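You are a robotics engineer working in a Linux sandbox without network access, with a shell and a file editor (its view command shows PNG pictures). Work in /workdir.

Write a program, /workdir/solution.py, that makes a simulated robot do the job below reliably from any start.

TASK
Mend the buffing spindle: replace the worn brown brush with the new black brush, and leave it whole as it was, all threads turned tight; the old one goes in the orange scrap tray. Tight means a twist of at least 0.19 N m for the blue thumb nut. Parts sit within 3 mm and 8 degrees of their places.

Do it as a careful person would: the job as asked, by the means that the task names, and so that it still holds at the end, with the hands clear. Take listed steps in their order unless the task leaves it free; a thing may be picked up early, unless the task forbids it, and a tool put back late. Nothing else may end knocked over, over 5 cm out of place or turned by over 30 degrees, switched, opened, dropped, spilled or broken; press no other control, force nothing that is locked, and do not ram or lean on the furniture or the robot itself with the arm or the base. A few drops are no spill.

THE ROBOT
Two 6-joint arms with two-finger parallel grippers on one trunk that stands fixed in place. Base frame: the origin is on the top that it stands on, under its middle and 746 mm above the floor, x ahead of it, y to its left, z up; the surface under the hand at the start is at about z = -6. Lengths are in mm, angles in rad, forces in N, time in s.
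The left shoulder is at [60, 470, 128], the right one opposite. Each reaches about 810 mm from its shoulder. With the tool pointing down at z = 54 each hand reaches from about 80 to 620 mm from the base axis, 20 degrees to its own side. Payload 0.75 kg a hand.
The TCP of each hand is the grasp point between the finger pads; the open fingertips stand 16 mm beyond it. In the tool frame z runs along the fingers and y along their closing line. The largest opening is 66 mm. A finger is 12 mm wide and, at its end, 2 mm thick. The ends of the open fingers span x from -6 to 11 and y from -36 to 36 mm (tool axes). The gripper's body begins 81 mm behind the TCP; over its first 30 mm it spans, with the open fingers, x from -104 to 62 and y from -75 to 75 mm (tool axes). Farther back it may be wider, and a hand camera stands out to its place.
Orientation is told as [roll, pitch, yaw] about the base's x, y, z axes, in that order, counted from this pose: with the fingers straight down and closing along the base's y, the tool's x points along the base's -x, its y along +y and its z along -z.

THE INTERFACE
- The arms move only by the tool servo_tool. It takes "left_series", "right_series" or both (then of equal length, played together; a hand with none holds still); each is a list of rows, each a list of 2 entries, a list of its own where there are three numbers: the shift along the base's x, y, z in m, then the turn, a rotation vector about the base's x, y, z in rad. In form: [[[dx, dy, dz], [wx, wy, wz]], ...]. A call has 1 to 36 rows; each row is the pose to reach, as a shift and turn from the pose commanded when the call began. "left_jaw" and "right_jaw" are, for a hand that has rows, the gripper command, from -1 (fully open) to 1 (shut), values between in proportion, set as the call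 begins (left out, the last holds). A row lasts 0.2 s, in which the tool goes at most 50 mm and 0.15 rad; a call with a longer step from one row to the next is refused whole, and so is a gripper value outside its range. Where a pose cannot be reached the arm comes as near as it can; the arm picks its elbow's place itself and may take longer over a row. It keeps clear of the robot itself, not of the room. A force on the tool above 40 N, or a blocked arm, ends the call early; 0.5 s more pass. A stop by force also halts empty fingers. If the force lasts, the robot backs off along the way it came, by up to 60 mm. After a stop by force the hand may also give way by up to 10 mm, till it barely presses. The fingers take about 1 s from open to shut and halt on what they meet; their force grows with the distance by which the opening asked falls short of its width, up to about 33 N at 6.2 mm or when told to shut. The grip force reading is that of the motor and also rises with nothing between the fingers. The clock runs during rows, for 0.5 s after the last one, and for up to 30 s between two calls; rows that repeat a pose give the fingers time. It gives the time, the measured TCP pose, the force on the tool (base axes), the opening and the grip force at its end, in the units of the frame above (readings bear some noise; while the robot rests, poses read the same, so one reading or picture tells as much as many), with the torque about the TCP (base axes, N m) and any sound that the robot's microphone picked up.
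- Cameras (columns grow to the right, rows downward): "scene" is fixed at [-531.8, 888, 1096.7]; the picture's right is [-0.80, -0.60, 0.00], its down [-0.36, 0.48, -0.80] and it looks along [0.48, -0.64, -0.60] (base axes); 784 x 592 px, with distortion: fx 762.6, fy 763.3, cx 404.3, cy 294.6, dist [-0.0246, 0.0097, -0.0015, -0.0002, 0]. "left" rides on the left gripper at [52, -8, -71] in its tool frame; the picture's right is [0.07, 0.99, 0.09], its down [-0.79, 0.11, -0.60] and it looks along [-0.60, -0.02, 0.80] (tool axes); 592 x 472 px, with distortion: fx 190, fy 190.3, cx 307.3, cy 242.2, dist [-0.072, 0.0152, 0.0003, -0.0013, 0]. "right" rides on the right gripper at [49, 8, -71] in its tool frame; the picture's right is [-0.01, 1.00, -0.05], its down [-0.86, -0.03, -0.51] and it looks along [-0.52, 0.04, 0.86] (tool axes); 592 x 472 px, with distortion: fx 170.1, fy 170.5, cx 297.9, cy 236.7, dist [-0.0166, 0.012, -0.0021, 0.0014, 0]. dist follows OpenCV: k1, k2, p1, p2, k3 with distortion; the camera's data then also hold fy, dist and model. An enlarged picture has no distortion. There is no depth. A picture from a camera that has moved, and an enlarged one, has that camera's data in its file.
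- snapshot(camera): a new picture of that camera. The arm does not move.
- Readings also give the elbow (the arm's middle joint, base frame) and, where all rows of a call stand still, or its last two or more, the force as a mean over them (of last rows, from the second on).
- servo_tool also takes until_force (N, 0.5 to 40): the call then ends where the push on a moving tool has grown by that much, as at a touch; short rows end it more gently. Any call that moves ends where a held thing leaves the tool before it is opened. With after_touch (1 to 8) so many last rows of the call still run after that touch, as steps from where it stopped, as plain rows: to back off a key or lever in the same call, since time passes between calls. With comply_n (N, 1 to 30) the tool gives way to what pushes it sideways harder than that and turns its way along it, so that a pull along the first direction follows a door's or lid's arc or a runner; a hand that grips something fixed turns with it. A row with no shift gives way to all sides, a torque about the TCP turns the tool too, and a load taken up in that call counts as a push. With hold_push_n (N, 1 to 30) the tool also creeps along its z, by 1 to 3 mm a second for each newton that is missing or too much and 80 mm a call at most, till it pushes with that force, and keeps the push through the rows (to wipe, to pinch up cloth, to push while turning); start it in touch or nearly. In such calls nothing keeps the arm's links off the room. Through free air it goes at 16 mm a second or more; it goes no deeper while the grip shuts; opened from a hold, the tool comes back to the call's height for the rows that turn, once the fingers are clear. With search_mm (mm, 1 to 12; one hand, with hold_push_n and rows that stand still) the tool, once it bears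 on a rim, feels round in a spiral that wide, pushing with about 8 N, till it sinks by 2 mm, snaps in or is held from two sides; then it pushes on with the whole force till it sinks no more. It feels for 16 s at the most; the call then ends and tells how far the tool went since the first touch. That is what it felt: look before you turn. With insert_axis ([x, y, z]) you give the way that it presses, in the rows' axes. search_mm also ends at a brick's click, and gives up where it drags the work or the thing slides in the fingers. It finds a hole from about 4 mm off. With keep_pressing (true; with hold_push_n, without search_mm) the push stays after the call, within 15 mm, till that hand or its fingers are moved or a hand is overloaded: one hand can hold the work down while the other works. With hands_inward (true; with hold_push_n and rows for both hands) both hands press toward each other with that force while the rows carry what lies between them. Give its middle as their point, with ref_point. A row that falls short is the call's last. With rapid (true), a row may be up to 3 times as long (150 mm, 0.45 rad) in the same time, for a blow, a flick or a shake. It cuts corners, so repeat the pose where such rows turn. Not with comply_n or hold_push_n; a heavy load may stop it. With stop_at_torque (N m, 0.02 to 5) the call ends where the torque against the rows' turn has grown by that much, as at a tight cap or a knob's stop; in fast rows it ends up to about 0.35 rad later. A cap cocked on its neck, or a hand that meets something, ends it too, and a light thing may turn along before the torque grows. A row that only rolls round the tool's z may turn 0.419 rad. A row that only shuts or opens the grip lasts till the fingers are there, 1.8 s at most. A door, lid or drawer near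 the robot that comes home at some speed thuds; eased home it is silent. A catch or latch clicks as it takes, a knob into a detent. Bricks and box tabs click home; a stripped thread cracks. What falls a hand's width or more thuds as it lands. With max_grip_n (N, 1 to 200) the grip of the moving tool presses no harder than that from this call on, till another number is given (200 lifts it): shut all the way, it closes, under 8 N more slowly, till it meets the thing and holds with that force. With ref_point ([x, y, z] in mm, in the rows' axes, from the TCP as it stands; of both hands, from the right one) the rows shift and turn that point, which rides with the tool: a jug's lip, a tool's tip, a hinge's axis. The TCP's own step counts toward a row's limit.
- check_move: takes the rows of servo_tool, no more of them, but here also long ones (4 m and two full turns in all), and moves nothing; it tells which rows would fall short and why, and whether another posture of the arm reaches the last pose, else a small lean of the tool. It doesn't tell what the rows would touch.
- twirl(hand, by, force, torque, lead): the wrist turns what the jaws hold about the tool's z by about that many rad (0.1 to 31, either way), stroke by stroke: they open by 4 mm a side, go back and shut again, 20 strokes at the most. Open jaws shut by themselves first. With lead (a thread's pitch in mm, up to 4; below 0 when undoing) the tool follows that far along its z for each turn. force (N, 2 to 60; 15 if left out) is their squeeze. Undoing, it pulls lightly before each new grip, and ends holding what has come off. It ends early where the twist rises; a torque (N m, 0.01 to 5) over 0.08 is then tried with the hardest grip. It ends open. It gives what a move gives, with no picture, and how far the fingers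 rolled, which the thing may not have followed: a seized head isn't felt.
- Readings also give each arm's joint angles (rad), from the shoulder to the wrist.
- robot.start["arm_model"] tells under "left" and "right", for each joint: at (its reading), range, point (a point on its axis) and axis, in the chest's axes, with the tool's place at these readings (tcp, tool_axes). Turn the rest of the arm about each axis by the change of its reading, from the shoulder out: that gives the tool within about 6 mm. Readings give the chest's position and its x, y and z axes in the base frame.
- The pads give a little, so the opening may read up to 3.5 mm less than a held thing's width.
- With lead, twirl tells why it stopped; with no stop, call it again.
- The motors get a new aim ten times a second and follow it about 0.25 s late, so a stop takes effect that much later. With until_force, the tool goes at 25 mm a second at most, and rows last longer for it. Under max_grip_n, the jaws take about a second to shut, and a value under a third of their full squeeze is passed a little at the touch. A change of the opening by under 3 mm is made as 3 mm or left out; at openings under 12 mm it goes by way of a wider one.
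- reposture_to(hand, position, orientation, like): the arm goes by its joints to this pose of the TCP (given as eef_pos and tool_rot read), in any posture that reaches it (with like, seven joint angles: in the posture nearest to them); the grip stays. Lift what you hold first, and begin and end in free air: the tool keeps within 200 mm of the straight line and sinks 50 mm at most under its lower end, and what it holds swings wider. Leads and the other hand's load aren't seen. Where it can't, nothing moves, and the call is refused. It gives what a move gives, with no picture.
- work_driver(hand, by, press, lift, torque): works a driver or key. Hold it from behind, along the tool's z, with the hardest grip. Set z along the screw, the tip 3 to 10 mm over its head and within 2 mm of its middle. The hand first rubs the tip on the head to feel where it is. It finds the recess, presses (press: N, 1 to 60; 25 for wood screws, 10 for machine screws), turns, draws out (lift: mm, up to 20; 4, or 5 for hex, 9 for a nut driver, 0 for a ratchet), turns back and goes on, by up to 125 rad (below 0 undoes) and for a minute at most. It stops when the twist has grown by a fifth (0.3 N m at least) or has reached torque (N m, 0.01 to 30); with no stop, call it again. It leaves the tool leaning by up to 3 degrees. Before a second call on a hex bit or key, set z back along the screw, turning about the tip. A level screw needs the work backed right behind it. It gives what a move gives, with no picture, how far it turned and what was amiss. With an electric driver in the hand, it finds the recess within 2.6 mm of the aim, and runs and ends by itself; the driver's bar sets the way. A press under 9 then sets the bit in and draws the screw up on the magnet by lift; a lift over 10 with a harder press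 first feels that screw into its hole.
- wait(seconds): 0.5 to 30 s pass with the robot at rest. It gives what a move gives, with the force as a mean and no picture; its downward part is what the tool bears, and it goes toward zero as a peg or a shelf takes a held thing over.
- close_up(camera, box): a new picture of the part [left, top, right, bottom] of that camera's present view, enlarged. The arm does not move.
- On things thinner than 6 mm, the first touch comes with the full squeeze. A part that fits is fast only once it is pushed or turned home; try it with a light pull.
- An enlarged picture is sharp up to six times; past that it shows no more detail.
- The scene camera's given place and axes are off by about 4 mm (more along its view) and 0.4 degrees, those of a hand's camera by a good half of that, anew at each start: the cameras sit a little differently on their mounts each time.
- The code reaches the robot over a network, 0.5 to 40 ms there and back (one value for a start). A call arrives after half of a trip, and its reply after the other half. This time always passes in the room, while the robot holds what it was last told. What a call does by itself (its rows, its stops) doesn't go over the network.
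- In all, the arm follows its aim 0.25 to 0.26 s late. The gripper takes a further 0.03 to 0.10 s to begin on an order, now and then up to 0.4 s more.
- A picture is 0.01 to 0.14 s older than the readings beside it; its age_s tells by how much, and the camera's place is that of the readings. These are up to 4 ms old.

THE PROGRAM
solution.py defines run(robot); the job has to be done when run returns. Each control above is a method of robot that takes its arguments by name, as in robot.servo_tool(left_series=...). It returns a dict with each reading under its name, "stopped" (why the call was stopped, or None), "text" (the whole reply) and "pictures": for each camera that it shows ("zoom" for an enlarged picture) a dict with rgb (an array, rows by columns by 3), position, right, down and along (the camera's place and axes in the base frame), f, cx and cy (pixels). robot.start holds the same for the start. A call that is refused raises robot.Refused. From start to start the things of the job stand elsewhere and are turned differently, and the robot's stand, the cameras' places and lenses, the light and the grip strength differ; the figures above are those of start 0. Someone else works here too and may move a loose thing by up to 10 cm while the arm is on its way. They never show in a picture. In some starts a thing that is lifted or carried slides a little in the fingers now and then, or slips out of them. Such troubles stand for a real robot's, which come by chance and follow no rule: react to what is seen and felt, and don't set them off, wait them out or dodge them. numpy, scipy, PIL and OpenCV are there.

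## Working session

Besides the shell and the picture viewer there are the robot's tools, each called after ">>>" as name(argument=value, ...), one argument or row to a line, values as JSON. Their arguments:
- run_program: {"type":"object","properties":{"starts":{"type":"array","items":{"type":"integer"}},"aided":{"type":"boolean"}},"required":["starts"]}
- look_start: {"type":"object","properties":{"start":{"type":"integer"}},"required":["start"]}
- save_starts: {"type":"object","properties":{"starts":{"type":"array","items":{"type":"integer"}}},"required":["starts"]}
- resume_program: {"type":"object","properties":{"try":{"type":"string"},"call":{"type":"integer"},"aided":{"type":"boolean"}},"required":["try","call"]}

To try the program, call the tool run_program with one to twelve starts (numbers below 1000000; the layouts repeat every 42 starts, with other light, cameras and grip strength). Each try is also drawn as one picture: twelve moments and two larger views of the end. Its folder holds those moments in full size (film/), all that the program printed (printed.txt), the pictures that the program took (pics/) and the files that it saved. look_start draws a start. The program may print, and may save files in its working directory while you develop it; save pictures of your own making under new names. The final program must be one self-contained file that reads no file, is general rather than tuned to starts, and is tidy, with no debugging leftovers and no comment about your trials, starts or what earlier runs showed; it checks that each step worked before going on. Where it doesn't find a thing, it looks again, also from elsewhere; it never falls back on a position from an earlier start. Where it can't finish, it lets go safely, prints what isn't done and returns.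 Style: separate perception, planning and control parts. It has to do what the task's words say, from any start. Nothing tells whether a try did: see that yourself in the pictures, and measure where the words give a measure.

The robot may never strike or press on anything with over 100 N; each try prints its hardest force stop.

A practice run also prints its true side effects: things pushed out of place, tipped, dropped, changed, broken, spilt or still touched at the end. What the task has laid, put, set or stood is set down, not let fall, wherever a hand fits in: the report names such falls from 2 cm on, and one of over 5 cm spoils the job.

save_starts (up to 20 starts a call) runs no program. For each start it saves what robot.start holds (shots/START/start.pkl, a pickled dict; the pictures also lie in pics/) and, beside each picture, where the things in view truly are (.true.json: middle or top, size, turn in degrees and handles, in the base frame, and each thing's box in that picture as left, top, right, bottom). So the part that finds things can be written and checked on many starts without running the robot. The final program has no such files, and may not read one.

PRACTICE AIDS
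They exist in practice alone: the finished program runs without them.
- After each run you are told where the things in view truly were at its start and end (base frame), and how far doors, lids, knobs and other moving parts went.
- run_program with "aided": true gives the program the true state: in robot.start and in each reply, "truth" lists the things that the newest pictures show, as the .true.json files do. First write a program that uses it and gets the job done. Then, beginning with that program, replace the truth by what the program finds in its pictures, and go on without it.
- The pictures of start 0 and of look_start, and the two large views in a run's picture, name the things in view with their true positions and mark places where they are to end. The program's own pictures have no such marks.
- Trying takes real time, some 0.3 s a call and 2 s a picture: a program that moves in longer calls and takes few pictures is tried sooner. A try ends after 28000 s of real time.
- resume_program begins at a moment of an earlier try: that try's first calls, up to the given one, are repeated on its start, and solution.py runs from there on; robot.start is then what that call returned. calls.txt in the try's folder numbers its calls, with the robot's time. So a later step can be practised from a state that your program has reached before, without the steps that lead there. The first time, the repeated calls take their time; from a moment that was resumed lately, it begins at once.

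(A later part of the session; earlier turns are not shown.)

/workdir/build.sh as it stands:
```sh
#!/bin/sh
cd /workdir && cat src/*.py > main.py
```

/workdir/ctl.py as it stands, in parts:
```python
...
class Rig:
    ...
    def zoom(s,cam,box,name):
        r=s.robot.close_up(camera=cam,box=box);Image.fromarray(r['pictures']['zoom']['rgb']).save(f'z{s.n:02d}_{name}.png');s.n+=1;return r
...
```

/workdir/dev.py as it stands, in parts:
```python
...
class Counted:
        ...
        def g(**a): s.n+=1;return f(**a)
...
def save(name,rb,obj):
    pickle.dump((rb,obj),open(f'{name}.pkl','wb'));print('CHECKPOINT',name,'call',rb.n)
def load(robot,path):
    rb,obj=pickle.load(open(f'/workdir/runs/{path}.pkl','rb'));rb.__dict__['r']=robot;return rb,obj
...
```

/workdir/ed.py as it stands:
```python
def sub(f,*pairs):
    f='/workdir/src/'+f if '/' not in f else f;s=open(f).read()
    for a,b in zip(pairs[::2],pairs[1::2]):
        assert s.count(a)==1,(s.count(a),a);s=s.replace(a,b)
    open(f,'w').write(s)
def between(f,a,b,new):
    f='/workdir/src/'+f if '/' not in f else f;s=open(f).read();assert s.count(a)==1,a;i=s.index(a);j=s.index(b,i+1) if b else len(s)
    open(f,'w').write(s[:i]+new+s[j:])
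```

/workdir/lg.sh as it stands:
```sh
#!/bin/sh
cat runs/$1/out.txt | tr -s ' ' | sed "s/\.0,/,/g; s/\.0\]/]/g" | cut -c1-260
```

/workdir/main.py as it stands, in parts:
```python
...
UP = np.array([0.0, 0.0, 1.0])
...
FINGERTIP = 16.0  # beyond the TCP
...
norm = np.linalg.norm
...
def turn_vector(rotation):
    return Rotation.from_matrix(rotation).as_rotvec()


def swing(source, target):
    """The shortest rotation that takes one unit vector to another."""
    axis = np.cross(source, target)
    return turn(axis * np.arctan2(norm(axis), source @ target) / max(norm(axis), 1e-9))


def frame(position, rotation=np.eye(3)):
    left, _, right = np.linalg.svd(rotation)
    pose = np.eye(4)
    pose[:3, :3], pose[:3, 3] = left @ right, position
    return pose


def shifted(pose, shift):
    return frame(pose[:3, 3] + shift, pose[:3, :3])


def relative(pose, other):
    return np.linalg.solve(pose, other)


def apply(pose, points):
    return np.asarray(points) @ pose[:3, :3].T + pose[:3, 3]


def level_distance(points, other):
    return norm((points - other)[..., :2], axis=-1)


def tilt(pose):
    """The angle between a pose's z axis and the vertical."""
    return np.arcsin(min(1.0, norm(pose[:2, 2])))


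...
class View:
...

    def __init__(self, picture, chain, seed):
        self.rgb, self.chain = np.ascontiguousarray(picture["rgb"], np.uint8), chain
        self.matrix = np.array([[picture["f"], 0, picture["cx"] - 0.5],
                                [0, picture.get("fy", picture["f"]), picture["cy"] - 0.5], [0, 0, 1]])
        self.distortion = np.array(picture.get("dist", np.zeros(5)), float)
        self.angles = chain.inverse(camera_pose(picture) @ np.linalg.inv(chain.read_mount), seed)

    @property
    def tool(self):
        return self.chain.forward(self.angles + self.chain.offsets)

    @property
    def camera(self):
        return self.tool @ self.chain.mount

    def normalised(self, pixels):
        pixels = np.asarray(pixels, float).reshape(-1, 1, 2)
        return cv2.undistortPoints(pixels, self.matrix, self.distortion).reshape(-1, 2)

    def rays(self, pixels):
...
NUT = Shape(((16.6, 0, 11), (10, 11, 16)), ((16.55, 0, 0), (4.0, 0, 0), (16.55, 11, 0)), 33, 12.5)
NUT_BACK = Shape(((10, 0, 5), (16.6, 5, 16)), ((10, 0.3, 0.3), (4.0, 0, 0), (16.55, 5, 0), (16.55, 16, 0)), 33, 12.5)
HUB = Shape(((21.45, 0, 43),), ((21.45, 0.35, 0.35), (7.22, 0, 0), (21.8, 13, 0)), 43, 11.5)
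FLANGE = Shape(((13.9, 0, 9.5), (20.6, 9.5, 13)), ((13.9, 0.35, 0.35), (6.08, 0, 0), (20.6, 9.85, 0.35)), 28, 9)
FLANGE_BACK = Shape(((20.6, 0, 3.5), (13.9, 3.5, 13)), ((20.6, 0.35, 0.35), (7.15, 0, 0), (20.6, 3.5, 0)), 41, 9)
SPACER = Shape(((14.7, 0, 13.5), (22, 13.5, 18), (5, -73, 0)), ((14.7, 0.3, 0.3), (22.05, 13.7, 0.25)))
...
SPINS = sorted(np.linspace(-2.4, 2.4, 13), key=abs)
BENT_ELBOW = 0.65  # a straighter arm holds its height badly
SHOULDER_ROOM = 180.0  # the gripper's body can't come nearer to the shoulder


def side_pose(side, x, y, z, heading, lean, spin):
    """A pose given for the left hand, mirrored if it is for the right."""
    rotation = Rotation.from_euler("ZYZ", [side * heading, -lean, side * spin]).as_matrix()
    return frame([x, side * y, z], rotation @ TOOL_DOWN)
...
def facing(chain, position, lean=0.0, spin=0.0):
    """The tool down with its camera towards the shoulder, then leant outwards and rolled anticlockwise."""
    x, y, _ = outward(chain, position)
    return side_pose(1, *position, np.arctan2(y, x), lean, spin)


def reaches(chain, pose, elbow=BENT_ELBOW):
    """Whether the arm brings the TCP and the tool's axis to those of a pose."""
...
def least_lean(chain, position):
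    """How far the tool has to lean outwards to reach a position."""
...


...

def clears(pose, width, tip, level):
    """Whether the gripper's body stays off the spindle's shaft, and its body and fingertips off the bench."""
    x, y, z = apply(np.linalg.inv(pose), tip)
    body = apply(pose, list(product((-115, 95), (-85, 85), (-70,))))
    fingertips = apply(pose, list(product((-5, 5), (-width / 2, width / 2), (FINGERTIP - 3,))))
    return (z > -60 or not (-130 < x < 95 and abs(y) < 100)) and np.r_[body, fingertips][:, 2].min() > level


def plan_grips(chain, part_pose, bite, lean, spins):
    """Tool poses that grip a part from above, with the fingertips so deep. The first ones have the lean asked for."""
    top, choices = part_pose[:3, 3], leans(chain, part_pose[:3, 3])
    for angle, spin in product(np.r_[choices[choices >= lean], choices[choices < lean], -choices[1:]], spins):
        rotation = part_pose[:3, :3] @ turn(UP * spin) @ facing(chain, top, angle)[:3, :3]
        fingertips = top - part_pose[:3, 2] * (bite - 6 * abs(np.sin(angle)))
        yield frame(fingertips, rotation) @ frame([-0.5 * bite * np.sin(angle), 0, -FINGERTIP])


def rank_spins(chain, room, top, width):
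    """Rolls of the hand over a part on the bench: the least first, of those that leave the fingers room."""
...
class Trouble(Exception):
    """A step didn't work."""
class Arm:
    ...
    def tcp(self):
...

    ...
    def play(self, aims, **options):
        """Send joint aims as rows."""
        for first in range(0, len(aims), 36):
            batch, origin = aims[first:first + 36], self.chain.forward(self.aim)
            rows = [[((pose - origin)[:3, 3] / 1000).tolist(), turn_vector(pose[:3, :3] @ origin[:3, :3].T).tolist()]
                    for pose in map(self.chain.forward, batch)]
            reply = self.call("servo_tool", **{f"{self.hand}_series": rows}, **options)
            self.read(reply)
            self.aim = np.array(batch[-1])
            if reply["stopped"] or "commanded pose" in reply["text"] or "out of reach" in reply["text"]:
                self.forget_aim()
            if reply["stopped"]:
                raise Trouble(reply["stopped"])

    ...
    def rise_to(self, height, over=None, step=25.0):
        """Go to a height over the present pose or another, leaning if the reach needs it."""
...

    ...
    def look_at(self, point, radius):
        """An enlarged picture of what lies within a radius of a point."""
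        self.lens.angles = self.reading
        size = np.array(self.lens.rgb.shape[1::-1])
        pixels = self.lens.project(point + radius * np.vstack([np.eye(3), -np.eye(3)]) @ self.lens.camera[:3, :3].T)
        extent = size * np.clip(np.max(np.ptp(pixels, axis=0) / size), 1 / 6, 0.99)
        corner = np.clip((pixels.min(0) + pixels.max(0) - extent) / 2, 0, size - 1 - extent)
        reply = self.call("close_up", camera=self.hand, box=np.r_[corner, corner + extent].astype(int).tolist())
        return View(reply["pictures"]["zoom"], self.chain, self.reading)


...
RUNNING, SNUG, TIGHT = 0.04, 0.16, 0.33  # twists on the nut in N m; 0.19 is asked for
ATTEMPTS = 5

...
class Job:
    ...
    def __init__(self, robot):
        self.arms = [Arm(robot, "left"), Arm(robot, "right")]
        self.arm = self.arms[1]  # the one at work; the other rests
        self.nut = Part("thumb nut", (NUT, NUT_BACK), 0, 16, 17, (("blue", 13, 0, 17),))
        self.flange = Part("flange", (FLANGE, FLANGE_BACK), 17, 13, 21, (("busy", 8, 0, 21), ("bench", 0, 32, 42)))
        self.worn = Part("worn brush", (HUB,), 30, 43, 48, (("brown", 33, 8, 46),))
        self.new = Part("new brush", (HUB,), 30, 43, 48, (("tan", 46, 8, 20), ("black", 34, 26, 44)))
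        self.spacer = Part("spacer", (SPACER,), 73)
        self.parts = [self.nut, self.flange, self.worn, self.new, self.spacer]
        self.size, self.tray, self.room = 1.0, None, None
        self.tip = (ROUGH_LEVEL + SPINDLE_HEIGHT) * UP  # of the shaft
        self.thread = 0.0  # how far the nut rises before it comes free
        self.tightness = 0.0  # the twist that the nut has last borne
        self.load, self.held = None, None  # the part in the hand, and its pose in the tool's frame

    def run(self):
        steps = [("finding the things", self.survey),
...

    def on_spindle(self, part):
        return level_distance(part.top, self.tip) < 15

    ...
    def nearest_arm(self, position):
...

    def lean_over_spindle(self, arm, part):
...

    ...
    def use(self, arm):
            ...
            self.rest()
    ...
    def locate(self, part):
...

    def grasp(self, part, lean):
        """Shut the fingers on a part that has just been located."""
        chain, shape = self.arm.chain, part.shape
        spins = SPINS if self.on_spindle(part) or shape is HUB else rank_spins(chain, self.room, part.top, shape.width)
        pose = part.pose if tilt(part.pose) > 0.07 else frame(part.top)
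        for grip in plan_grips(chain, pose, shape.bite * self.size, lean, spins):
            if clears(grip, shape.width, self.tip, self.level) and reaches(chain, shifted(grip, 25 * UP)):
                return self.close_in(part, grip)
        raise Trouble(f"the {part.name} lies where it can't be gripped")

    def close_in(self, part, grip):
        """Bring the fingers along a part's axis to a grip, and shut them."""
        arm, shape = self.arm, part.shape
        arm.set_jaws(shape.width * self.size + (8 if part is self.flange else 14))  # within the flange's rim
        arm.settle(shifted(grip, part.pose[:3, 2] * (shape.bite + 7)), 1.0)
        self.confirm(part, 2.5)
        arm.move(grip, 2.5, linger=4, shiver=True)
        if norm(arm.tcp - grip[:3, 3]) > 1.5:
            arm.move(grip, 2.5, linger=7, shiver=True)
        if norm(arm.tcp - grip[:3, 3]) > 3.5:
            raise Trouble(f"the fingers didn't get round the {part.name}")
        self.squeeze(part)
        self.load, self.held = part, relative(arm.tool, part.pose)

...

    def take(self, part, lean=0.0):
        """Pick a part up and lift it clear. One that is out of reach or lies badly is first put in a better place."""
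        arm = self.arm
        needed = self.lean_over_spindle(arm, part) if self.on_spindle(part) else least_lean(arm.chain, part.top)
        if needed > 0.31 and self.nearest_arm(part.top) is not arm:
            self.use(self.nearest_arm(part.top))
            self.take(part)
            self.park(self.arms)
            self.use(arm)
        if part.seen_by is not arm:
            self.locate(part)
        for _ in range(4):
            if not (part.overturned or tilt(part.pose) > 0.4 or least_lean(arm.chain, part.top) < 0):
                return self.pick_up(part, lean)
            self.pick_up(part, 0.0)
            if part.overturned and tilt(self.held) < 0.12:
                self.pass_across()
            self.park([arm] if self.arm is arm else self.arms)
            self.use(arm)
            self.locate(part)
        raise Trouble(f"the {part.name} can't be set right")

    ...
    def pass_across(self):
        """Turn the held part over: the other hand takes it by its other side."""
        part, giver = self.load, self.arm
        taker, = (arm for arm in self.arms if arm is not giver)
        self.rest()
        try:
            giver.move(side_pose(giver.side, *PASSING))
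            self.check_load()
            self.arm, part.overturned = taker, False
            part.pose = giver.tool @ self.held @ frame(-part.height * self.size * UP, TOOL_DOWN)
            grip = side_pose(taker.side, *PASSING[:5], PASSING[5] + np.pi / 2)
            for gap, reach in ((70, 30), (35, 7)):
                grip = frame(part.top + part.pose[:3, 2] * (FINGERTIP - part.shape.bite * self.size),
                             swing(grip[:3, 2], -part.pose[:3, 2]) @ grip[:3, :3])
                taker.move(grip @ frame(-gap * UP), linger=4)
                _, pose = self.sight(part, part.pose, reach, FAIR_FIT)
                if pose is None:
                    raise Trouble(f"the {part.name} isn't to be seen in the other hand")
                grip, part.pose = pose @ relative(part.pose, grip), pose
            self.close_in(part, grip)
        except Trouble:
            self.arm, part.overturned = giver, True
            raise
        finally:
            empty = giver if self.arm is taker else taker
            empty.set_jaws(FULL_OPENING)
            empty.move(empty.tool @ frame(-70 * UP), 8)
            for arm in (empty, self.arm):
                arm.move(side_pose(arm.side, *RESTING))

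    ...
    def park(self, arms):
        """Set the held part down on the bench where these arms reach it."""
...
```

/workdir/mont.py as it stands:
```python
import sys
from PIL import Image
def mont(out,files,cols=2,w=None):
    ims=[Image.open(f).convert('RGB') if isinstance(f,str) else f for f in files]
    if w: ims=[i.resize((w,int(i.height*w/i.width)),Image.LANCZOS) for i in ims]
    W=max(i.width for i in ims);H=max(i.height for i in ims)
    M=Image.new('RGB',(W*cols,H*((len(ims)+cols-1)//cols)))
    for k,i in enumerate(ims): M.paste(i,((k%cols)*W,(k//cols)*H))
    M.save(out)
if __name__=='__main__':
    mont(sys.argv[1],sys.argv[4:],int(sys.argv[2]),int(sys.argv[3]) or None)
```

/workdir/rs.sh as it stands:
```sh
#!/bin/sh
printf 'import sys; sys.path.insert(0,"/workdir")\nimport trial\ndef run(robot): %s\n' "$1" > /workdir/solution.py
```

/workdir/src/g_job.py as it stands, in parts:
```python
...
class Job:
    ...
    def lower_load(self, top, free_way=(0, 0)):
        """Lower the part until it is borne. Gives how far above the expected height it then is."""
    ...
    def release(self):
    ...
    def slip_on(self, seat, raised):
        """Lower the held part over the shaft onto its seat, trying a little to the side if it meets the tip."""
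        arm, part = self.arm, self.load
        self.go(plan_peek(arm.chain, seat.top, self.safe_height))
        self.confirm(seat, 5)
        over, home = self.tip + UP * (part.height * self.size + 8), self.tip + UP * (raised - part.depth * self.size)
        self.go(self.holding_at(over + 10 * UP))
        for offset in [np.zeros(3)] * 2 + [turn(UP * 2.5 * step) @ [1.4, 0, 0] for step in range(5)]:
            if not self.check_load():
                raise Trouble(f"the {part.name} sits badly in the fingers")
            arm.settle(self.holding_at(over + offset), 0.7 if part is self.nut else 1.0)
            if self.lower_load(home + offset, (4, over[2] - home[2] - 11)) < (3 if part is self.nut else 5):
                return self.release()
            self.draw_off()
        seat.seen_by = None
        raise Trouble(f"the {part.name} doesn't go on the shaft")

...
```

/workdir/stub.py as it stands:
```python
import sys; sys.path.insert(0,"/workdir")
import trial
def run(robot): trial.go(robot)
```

View /workdir/v/z.png

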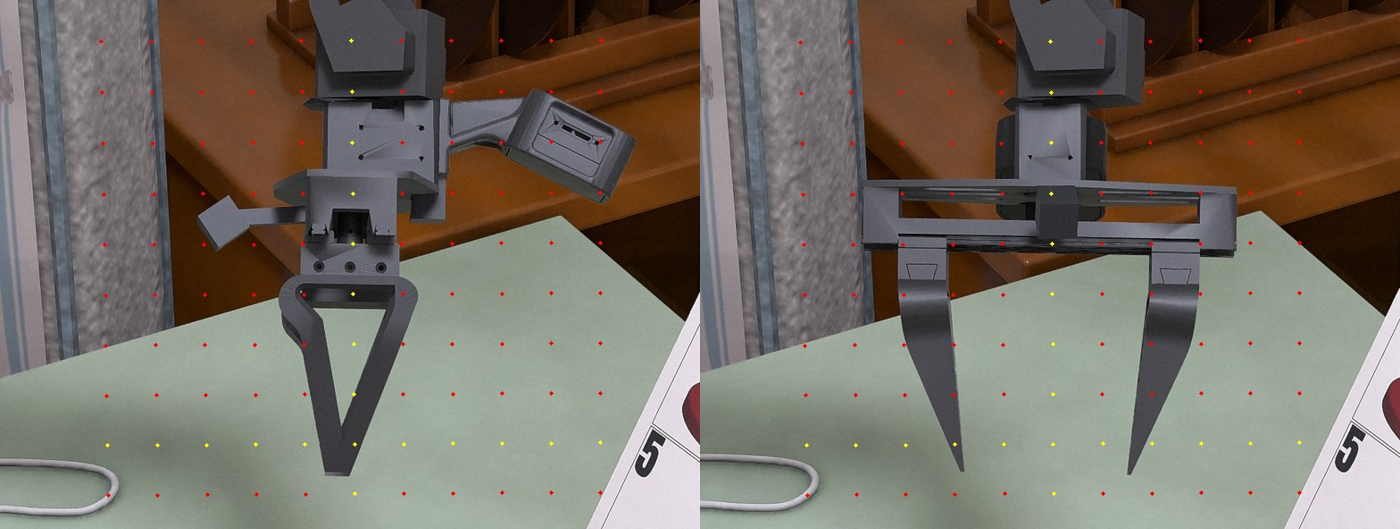

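```bash
cd /workdir; cp -r src old/src_v1; sed -n 1,75p src/a_geometry.py; python3 - <<'E'
from ed import *
between('e_planning.py','def clears(','def plan_grips','''def clearance(pose, width, tip, level):
    """How far the hand stays from the spindle and the robot's mast as it grips a part, without meeting the bench."""
    edges = HAND_EDGES + ((-26, 26, width / 2 + 30, -45), (-15, 15, width / 2 + 18, -15))
    points = apply(pose, [(x, y * side, z) for *ends, y, z in edges for x in np.linspace(*ends, 4) for side in (-1, 1)])
    fingertips = apply(pose, list(product((-5, 5), (-width / 2, width / 2), (FINGERTIP - 3,))))
    if min(points[:, 2].min() - 8, fingertips[:, 2].min()) < level:
        return -np.inf
    radii = np.interp(tip[2] - points[:, 2], *zip(*SPINDLE_OUTLINE), left=-np.inf)
    return min(np.min(level_distance(points, tip) - radii), level_distance(points, 0 * UP).min() - MAST_RADIUS)


def alike(pose, other):
    change = relative(pose, other)
    return norm(change[:3, 3]) < 12 and norm(turn_vector(change[:3, :3])) < 0.6


''')
sub('e_planning.py','''SHOULDER_ROOM = 180.0  # the gripper's body can't come nearer to the shoulder
''','''SHOULDER_ROOM = 180.0  # the gripper's body can't come nearer to the shoulder
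MAST_RADIUS = 45.0
# The lower edges of the gripper's body, camera and bracket in the tool's frame: (x from, x to, y to either side, z).
HAND_EDGES = ((-32, 32, 76, -73), (-32, 32, 45, -73), (32, 63, 12, -72), (-115, -32, 23, -93))
SPINDLE_OUTLINE = ((-8, 22), (28, 22), (32, 50), (115, 50), (120, 64))  # (depth under the shaft's tip, radius)
''')
between('g_job.py','    def grasp(','    def close_in','''    def choose_grip(self, part, lean):
        """The best grip that the arm reaches, that leaves the hand room and that hasn't just failed."""
        chain, shape = self.arm.chain, part.shape
        spins = SPINS if self.on_spindle(part) or shape is HUB else rank_spins(chain, self.room, part.top, shape.width)
        pose = part.pose if tilt(part.pose) > 0.07 else frame(part.top)
        grips = [(min(clearance(grip, shape.width, self.tip, self.level), 7), grip)
                 for grip in plan_grips(chain, pose, shape.bite * self.size, lean, spins)]
        for gap, grip in sorted(grips, key=lambda pair: -pair[0]):
            fresh = not any(alike(grip, other) for other in self.failed_grips)
            if gap > -8 and fresh and reaches(chain, shifted(grip, 25 * UP)):
                return grip
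        self.failed_grips.clear()
        raise Trouble(f"the {part.name} lies where it can't be gripped")

    def grasp(self, part, lean):
        """Shut the fingers on a part that has just been located."""
        grip = self.choose_grip(part, lean)
        self.failed_grips.append(grip)  # unless it works
        if 15 < level_distance(part.top, self.tip) < 160:  # turn the hand before it sinks beside the spindle
            self.arm.rise_to(self.arm.tcp[2], grip)
        self.close_in(part, grip)
        self.failed_grips.clear()

''')
sub('g_job.py','''        self.load, self.held = None, None  # the part in the hand, and its pose in the tool's frame
''','''        self.load, self.held = None, None  # the part in the hand, and its pose in the tool's frame
        self.failed_grips = []
''','ATTEMPTS = 5','ATTEMPTS = 7')
E
./build.sh; awk 'length>120' main.py; python3 -c "import main"; grep -n 'def clearance' -B3 -A16 main.py | tail -8; ls runs/035_start117/*.pkl runs/031_start39/ck*.pkl | head -30 | tr '\n' ' '
```

```text
"""Mend the buffing spindle: swap the worn brush for the new one and tighten the thumb nut.

Lengths are in mm and angles in rad. Poses are 4x4 matrices in the base frame.
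The file has five parts: geometry, perception, planning, control and the job itself.
"""
from contextlib import suppress
from dataclasses import dataclass
from functools import lru_cache
from itertools import product

import cv2
import numpy as np
from scipy import ndimage
from scipy.optimize import least_squares
from scipy.sparse import coo_matrix
from scipy.sparse.csgraph import connected_components
from scipy.spatial.transform import Rotation

# ======================================================================================
# Geometry
# ======================================================================================

UP = np.array([0.0, 0.0, 1.0])
TOOL_DOWN = np.diag([-1.0, 1.0, -1.0])
JOINTS = [0, 1, 3, 4, 5, 6]  # the readings' third angle belongs to no joint
ROLL = np.eye(6)[5]
FINGERTIP = 16.0  # beyond the TCP
FULL_OPENING = 66.0
norm = np.linalg.norm


def turn(vector):
    return cv2.Rodrigues(np.asarray(vector, float))[0]


def turn_vector(rotation):
    return Rotation.from_matrix(rotation).as_rotvec()


def swing(source, target):
    """The shortest rotation that takes one unit vector to another."""
    axis = np.cross(source, target)
    return turn(axis * np.arctan2(norm(axis), source @ target) / max(norm(axis), 1e-9))


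def frame(position, rotation=np.eye(3)):
    left, _, right = np.linalg.svd(rotation)
    pose = np.eye(4)
    pose[:3, :3], pose[:3, 3] = left @ right, position
    return pose


def shifted(pose, shift):
    return frame(pose[:3, 3] + shift, pose[:3, :3])


def relative(pose, other):
    return np.linalg.solve(pose, other)


def apply(pose, points):
    return np.asarray(points) @ pose[:3, :3].T + pose[:3, 3]


def level_distance(points, other):
    return norm((points - other)[..., :2], axis=-1)


def tilt(pose):
    """The angle between a pose's z axis and the vertical."""
    return np.arcsin(min(1.0, norm(pose[:2, 2])))


def camera_pose(picture):
    return frame(picture["position"], np.array([picture[key] for key in ("right", "down", "along")]).T)
547-
548-
549-def alike(pose, other):
550-    change = relative(pose, other)
551-    return norm(change[:3, 3]) < 12 and norm(turn_vector(change[:3, :3])) < 0.6
552-
553-
554-def plan_grips(chain, part_pose, bite, lean, spins):
runs/031_start39/ck0.pkl runs/031_start39/ck1.pkl runs/031_start39/ck10.pkl runs/031_start39/ck2.pkl runs/031_start39/ck3.pkl runs/031_start39/ck4.pkl runs/031_start39/ck5.pkl runs/031_start39/ck6.pkl runs/031_start39/ck7.pkl runs/031_start39/ck8.pkl runs/031_start39/ck9.pkl runs/035_start117/ck0.pkl runs/035_start117/ck1.pkl runs/035_start117/ck2.pkl runs/035_start117/ck3.pkl runs/035_start117/ck4.pkl runs/035_start117/low18.pkl runs/035_start117/low19.pkl runs/035_start117/low20.pkl runs/035_start117/low21.pkl runs/035_start117/low22.pkl runs/035_start117/low23.pkl runs/035_start117/low24.pkl runs/035_start117/low25.pkl runs/035_start117/low26.pkl runs/035_start117/low27.pkl runs/035_start117/low28.pkl runs/035_start117/low29.pkl runs/035_start117/low30.pkl runs/035_start117/low31.pkl 
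```

```bash
cd /workdir; cat > t14.py <<'E'
from dev import *
rb,j=pickle.load(open('runs/035_start117/ck4.pkl','rb'))
for p,s in zip(j.parts,((NUT,NUT_BACK),(FLANGE,FLANGE_BACK),(HUB,),(HUB,),(SPACER,))): p.sides=s
j.failed_grips=[];j.arm=j.arms[0]
def desc(p,lean):
    try: g=j.choose_grip(p,lean)
    except Trouble: return 'X'
    h=relative(g,p.pose);f=facing(j.arm.chain,p.top)
    return '%.2f/%.1f/%d'%(-np.arcsin(h[0,2]),turn_vector(swing(g[:3,2],-UP)@g[:3,:3]@f[:3,:3].T)[2],min(99,clearance(g,p.shape.width,j.tip,j.level)))
for tip in ((278,125),(206,41),(400,50)):
    j.tip[:2]=tip;print(tip)
    for p in (j.nut,j.flange,j.worn):
        p.pose=frame(j.tip-p.depth*UP);print(' on',[desc(p,l) for l in (j.lean_over_spindle(j.arm,p),0.3)],end='')
    print()
    for p,rs in ((j.flange,(85,100,125)),(j.worn,(112,))):
        for r in rs:
            out=[]
            for a in np.arange(0,6.28,0.785):
                p.pose=frame(np.r_[j.tip[:2]+r*np.array([np.cos(a),np.sin(a)]),j.level+p.height]);t=time.time();out.append(desc(p,0))
            print(' ',p.name[:4],r,*out,'%.2fs'%(time.time()-t))
E
python3 t14.py
```

```text
(278, 125)
 on ['-0.00/0.0/99', '0.30/0.0/99'] on ['-0.00/0.0/10', '0.30/0.0/10'] on ['-0.00/0.0/17', '0.30/0.0/17']
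  flan 85 0.30/-1.6/8 0.35/-0.8/8 0.30/-0.0/8 0.30/-0.4/8 0.35/0.8/11 0.35/1.2/7 0.30/2.0/9 0.35/-2.4/12 0.06s
  flan 100 0.15/-1.6/7 0.25/-0.8/10 0.20/-0.0/10 0.15/-0.4/9 0.20/2.0/8 0.25/1.2/8 0.15/2.0/9 0.05/-2.4/7 0.05s
  flan 125 -0.00/0.0/7 0.00/0.8/15 -0.00/0.0/8 -0.00/-0.4/12 0.00/0.8/15 -0.00/-0.4/15 -0.00/0.0/14 -0.00/-0.0/10 0.06s
  worn 112 -0.00/0.0/9 0.00/0.0/10 -0.00/0.0/11 -0.00/-0.4/13 -0.00/0.4/7 -0.00/0.4/10 -0.00/0.0/25 -0.00/0.0/25 0.05s
(206, 41)
 on ['-0.00/0.0/87', '0.30/0.0/87'] on ['-0.00/0.0/10', '0.30/0.0/10'] on ['-0.00/0.0/17', '0.30/0.0/17']
  flan 85 0.35/-1.6/11 0.30/-2.0/7 0.35/-0.0/11 0.25/1.2/7 0.35/1.2/5 0.35/1.6/12 0.40/2.0/7 0.35/-2.0/8 0.05s
  flan 100 0.30/-1.2/7 0.10/-0.8/7 0.25/0.4/8 0.10/-0.0/10 0.00/2.0/4 0.10/1.6/10 0.30/2.0/8 0.20/-2.0/7 0.05s
  flan 125 0.00/0.4/20 -0.00/-2.0/20 -0.00/0.0/9 -0.00/0.0/20 0.60/0.0/6 -0.00/-1.2/9 -0.00/0.0/11 -0.00/0.0/12 0.05s
  worn 112 0.00/0.4/16 -0.00/-0.0/8 0.00/0.4/8 -0.00/0.0/17 0.55/0.0/9 -0.00/-0.4/11 -0.00/0.0/26 -0.00/0.0/28 0.05s
(400, 50)
 on ['0.05/-0.0/99', '0.30/-0.0/99'] on ['0.05/-0.0/10', '0.30/-0.0/10'] on ['0.15/-0.0/17', '0.30/-0.0/17']
  flan 85 0.60/-1.2/5 0.35/-1.6/22 0.35/0.0/7 0.30/0.8/8 0.35/0.4/13 0.35/1.6/14 X X 0.64s
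  flan 100 0.55/-1.2/7 0.20/-2.4/9 0.25/-1.6/11 0.10/-0.4/7 0.05/1.6/7 0.05/2.4/7 -0.60/-2.0/-6 X 0.85s
  flan 125 0.60/-0.8/1 0.00/0.8/17 0.00/1.6/14 -0.00/-0.4/19 0.00/1.6/15 -0.00/-0.8/15 0.30/-0.0/1 0.45/-0.4/-3 1.65s
  worn 112 0.35/-0.8/10 0.00/-0.0/9 0.00/-0.0/8 -0.00/-0.4/12 0.00/0.4/14 0.00/0.4/10 0.45/0.8/4 X 2.02s
```

```bash
cd /workdir; python3 - <<'E'
from ed import *
between('g_job.py','    def choose_grip(','    def close_in','''    def choose_grip(self, arm, part, lean):
        """The best grip that an arm reaches and that hasn't just failed. Gives the hand's clearance and its pose."""
        chain, shape = arm.chain, part.shape
        spins = SPINS if self.on_spindle(part) or shape is HUB else rank_spins(chain, self.room, part.top, shape.width)
        pose = part.pose if tilt(part.pose) > 0.07 else frame(part.top)
        grips = [(min(clearance(grip, shape.width, self.tip, self.level), 7), grip)
                 for grip in plan_grips(chain, pose, shape.bite * self.size, lean, spins)
                 if not any(alike(grip, other) for other in self.failed_grips)]
        for gap, grip in sorted(grips, key=lambda pair: -pair[0]):
            if gap > -8 and reaches(chain, shifted(grip, 25 * UP)):
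                return gap, grip
        return -np.inf, None

    def grasp(self, part, lean):
        """Shut the fingers on a part that has just been located."""
        _, grip = self.choose_grip(self.arm, part, lean)
        if grip is None:
            self.failed_grips.clear()
            raise Trouble(f"the {part.name} lies where it can't be gripped")
        self.failed_grips.append(grip)  # unless it works
        if 15 < level_distance(part.top, self.tip) < 160:  # turn the hand before it sinks beside the spindle
            self.arm.rise_to(self.arm.tcp[2], grip)
        self.close_in(part, grip)
        self.failed_grips.clear()

''')
between('g_job.py','    def take(','        for _ in range(4):\n            if not (part.overturned','''    def take(self, part, lean=0.0):
        """Pick a part up and lift it clear. One that the hand can't get at is first brought by the other."""
        arm, helper = self.arm, self.other_arm
        needed = self.lean_over_spindle(arm, part) if self.on_spindle(part) else least_lean(arm.chain, part.top)
        far = needed > 0.31 and self.nearest_arm(part.top) is helper
        if not far and part.seen_by is not arm:
            self.locate(part)
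        if far or self.choose_grip(arm, part, lean)[0] + 7 < self.choose_grip(helper, part, 0.0)[0]:
            self.use(helper)
            self.take_upright(part, 0.0)
            self.park(self.arms)
            self.use(arm)
        self.take_upright(part, lean)

    def take_upright(self, part, lean):
        """Pick a part up. One that lies badly is first set down anew."""
        arm = self.arm
        if part.seen_by is not arm:
            self.locate(part)
''')
sub('g_job.py','''        part, giver = self.load, self.arm
        taker, = (arm for arm in self.arms if arm is not giver)
''','''        part, giver, taker = self.load, self.arm, self.other_arm
''','''    def on_spindle(self, part):''','''    @property
    def other_arm(self):
        return self.arms[self.arm is self.arms[0]]

    def on_spindle(self, part):''',
'''        if far or self.choose_grip(arm, part, lean)[0] + 7 < self.choose_grip(helper, part, 0.0)[0]:''',
'''        if far or self.choose_grip(arm, part, lean)[0] < 0 < self.choose_grip(helper, part, 0.0)[0]:''')
E
./build.sh; awk 'length>120' main.py; python3 -c "import main"; grep -n 'def take_upright' -A18 main.py; cp stub.py solution.py
```

```text
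1140:    def take_upright(self, part, lean):
1141-        """Pick a part up. One that lies badly is first set down anew."""
1142-        arm = self.arm
1143-        if part.seen_by is not arm:
1144-            self.locate(part)
1145-        for _ in range(4):
1146-            if not (part.overturned or tilt(part.pose) > 0.4 or least_lean(arm.chain, part.top) < 0):
1147-                return self.pick_up(part, lean)
1148-            self.pick_up(part, 0.0)
1149-            if part.overturned and tilt(self.held) < 0.12:
1150-                self.pass_across()
1151-            self.park([arm] if self.arm is arm else self.arms)
1152-            self.use(arm)
1153-            self.locate(part)
1154-        raise Trouble(f"the {part.name} can't be set right")
1155-
1156-    def pick_up(self, part, lean):
1157-        if self.on_spindle(part):
1158-            self.grasp(part, max(lean, self.lean_over_spindle(self.arm, part)))
```

>>> run_program(
  starts=[145],
  aided=true,
)

```text
start 145: the program ran to its end; ended at 865 s after 601 calls; force stops 0; side effects: none; picture: runs/047_start145/film.png
truly, at the start (base frame, mm): buffing spindle middle [278.0, 125.0, 64.0], turned 173.0 degrees; cotton buffing wheel middle [278.0, 125.0, 35.0], turned 173.0 degrees; new black brush middle [267.0, 351.0, 23.0], turned -114.0 degrees; clamp flange middle [278.0, 125.0, 111.0], turned 173.0 degrees; blue thumb nut middle [278.0, 125.0, 126.0], turned 173.0 degrees; worn brown brush middle [278.0, 125.0, 82.0], turned 173.0 degrees; scrap top [411.0, -119.0, -4.0], turned -92.0 degrees; orange scrap tray middle [411.0, -119.0, 8.0], turned -92.0 degrees; brush board middle [321.0, 335.0, 3.0], turned -76.0 degrees; leaflet middle [585.0, 174.0,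 125.0], turned -79.0 degrees; red plug middle [249.0, -375.0, -2.0], turned -86.0 degrees
truly, at the end (base frame, mm): buffing spindle middle [278.0, 125.0, 64.0], turned 173.0 degrees; cotton buffing wheel middle [279.0, 125.0, 35.0], turned 174.0 degrees; new black brush middle [279.0, 125.0, 82.0], turned -137.0 degrees; clamp flange middle [278.0, 125.0, 111.0], turned 177.0 degrees; blue thumb nut middle [278.0, 125.0, 126.0], turned 52.0 degrees; worn brown brush middle [413.0, -116.0, 18.0], turned 136.0 degrees; scrap top [411.0, -119.0, -4.0], turned -92.0 degrees; red plug middle [249.0, -375.0, -2.0], turned -86.0 degrees; brush board middle [321.0, 335.0, 3.0], turned -76.0 degrees; red plug middle [275.0, -478.0, -2.0], turned -57.0 degrees; red lead middle [347.0, -395.0, -5.0]; white lead middle [252.0, 622.0, -5.0]; white plug middle [155.0, 648.0, -2.0], turned -128.0 degrees; white plug middle [176.0, 665.0, -2.0], turned -102.0 degrees; orange scrap tray middle [411.0, -119.0, 8.0], turned -92.0 degrees; leaflet middle [585.0, 174.0, 125.0], turned -79.0 degrees
```

```bash
cd /workdir; cp final_v1.py solution.py; ./lg.sh 047_start145 | sed -n '/== 6/,/== 7/p' | cut -c1-170; tail -1 runs/047_start145/out.txt
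```

```text
568 == 6 mounting the flange call 360 
578 measure l flange [389.6 225.4 7.6] d [-0.1 4.6 -0.2] t0.6 k1.001 miss0.1 
591 grasp [0.2 0.2 6.9] lean 0.00 w27.0 
594 taken [389. 226.5 36.8] F -4.4 fl(390,226,21 t0)
606 inhand True [ 0.9 -0. 5.6] [-1.7 1.3] 0.89 fl(281,124,164 t1)
632 lowered 0.8 [276.4 124.8 125.3] F [1, 1, 10, 14, 9] fl(278,125,111 t1)
635 released 
641 measure l flange [276.3 125.1 118.7] d [-0.5 -0. -0.1] t0.5 k0.999 miss0.1 
641 == 7 mounting the nut call 406 
The spindle is mended, with the nut tightened to 0.34 N m.
```

```bash
cd /workdir; ./rs.sh "trial.go(robot,'047_start145/ck6',stop=7,lost=('flange',398))"; sed -n 385,398p runs/044_start145/calls.txt | sed 's/servo_tool/S/; s/close_up/Z/; s/ s / /' | tr '\n' ';'
```

```text
385 609.8 S;386 610.5 S;387 612.2 S;388 613.4 S;389 614.7 S;390 614.7 Z;391 617.0 S;392 617.0 Z;393 618.4 S;394 619.1 S;395 620.8 S;396 622.8 S;397 624.1 S;398 624.1 Z;
```

>>> resume_program(
  try="044_start145",
  call=398,
  aided=true,
)

```text
start 145: the program ran to its end; ended at 727 s after 68 calls; force stops 0; side effects: none; picture: runs/048_start145/film.png
truly, at the start (base frame, mm): buffing spindle middle [278.0, 125.0, 64.0], turned 173.0 degrees; cotton buffing wheel middle [278.0, 125.0, 35.0], turned 173.0 degrees; new black brush middle [267.0, 351.0, 23.0], turned -114.0 degrees; clamp flange middle [278.0, 125.0, 111.0], turned 173.0 degrees; blue thumb nut middle [278.0, 125.0, 126.0], turned 173.0 degrees; worn brown brush middle [278.0, 125.0, 82.0], turned 173.0 degrees; scrap top [411.0, -119.0, -4.0], turned -92.0 degrees; orange scrap tray middle [411.0, -119.0, 8.0], turned -92.0 degrees; brush board middle [321.0, 335.0, 3.0], turned -76.0 degrees; leaflet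 middle [585.0, 174.0, 125.0], turned -79.0 degrees; red plug middle [249.0, -375.0, -2.0], turned -86.0 degrees
truly, at the end (base frame, mm): buffing spindle middle [278.0, 125.0, 64.0], turned 174.0 degrees; cotton buffing wheel middle [278.0, 125.0, 35.0], turned 174.0 degrees; new black brush middle [278.0, 125.0, 82.0], turned -139.0 degrees; clamp flange middle [278.0, 125.0, 111.0], turned -130.0 degrees; blue thumb nut middle [126.0, 189.0, 0.0], turned 48.0 degrees; worn brown brush middle [414.0, -118.0, 18.0], turned 127.0 degrees; scrap top [411.0, -119.0, -4.0], turned -92.0 degrees; brush board middle [321.0, 335.0, 3.0], turned -76.0 degrees; red plug middle [249.0, -375.0, -2.0], turned -86.0 degrees; leaflet middle [585.0, 174.0, 125.0], turned -79.0 degrees; red plug middle [275.0, -478.0, -2.0], turned -57.0 degrees; orange scrap tray middle [411.0, -119.0, 8.0], turned -92.0 degrees; red lead middle [347.0, -395.0, -5.0]
```

```bash
cd /workdir; cp final_v1.py solution.py; ./lg.sh 048_start145 | cut -c1-170
```

```text
631 == 6 mounting the flange call 403 nut(126,189,0 t0) fl(344,195,-1 t0) worn(414,-118,18 t0) new(278,125,82 t0) SP(278,125,64 t0 y174) TRAY(411,-119,8 t0) BOARD(321,335
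639 measure l new brush [276.6 124.8 105.5] d [-0.2 -0.4 -0.6] t0.3 k1.001 miss0.2 
645 lowfit #2 0.00 [0. 0. 0.] 
645 lowfit #3 0.00 [0. 0. 0.] 
648 measure l flange FAIL [392.9 215.7 6.2] k1.001 miss0.2 
653 lowfit #4 0.34 [ 8.8 0.5 -1.8] 
653 lowfit #5 0.40 [6.3 3.6 3.5] 
665 measure l flange [342.1 195.3 6.5] d [ 0.5 0.5 -0.1] t0.5 k0.990 miss0.1 
678 grasp [-0.5 -0.4 9.4] lean 0.20 w25.7 
681 taken [340.1 199.6 36.8] F -4.4 fl(341,196,20 t1)
691 inhand True [-0.9 -0. 7.7] [-11. -0.1] 0.86 fl(281,124,162 t0)
718 lowered 0.5 [275.4 127.4 126.5] F [0, 3, 9, 15, 9] fl(278,125,111 t0)
720 released 
727 measure l flange [276.6 124.8 118.6] d [-0.1 0. 0. ] t0.2 k1.013 miss-0.0 
727 == 7 mounting the nut call 466 
The spindle is mended, with the nut tightened to 0.00 N m.
```

```bash
cd /workdir; sed -n 370,386p runs/044_start145/calls.txt | sed 's/servo_tool/S/; s/close_up/Z/; s/ s / /' | tr '\n' ';'; python3 - <<'E'
from PIL import Image,ImageDraw
import glob,json,numpy as np
calls=[l.split() for l in open('runs/044_start145/calls.txt')]
pc=[int(c[0]) for c in calls if c[3]=='close_up']
fs=sorted(glob.glob('runs/044_start145/pics/*zoom.png'))
print(len(pc),len(fs))
sel=[(c,f) for c,f in zip(pc[::-1],fs[::-1]) if 368<c<386][::-1]
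W=Image.new('RGB',(300*len(sel),239))
for i,(c,f) in enumerate(sel):
    print(c,np.round(json.load(open(f[:-3]+'json'))['position']))
    im=Image.open(f).resize((300,239));ImageDraw.Draw(im).text((4,4),str(c),fill='yellow');W.paste(im,(i*300,0))
W.save('v/z.png')
E
```

```text
370 584.3 S;371 586.0 S;372 587.9 S;373 589.4 S;374 589.4 Z;375 591.8 S;376 591.8 Z;377 593.2 S;378 594.5 S;379 597.4 S;380 599.6 S;381 601.7 S;382 603.8 S;383 603.8 Z;384 606.1 S;385 609.8 S;386 610.5 S;61 61
374 [357. 178. 148.]
376 [423. 254. 153.]
383 [350. 244. 100.]
```

View /workdir/v/z.png

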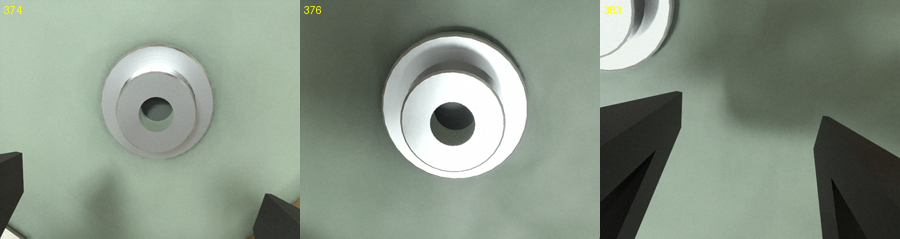

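```bash
cd /workdir; python3 - <<'E'
from ed import *
sub('g_job.py','''            if self.lower_load(home + offset, (4, over[2] - home[2] - 11)) < (3 if part is self.nut else 5):
                return self.release()
''','''            gap = self.lower_load(home + offset, (4, over[2] - home[2] - 11))
            if gap < -7.5:  # nothing bears it
                break
            if gap < (3 if part is self.nut else 5):
                return self.release()
''')
E
./build.sh; cat runs/03[0-9]_*/out.txt | grep -o 'lowered -[0-9.]*' | sort -k2 -n | head -4 | tr '\n' ' '; ./rs.sh "trial.inject(0.4); trial.go(robot)"
```

```text
lowered -3.3 lowered -3.2 lowered -2.4 lowered -2.3 
```

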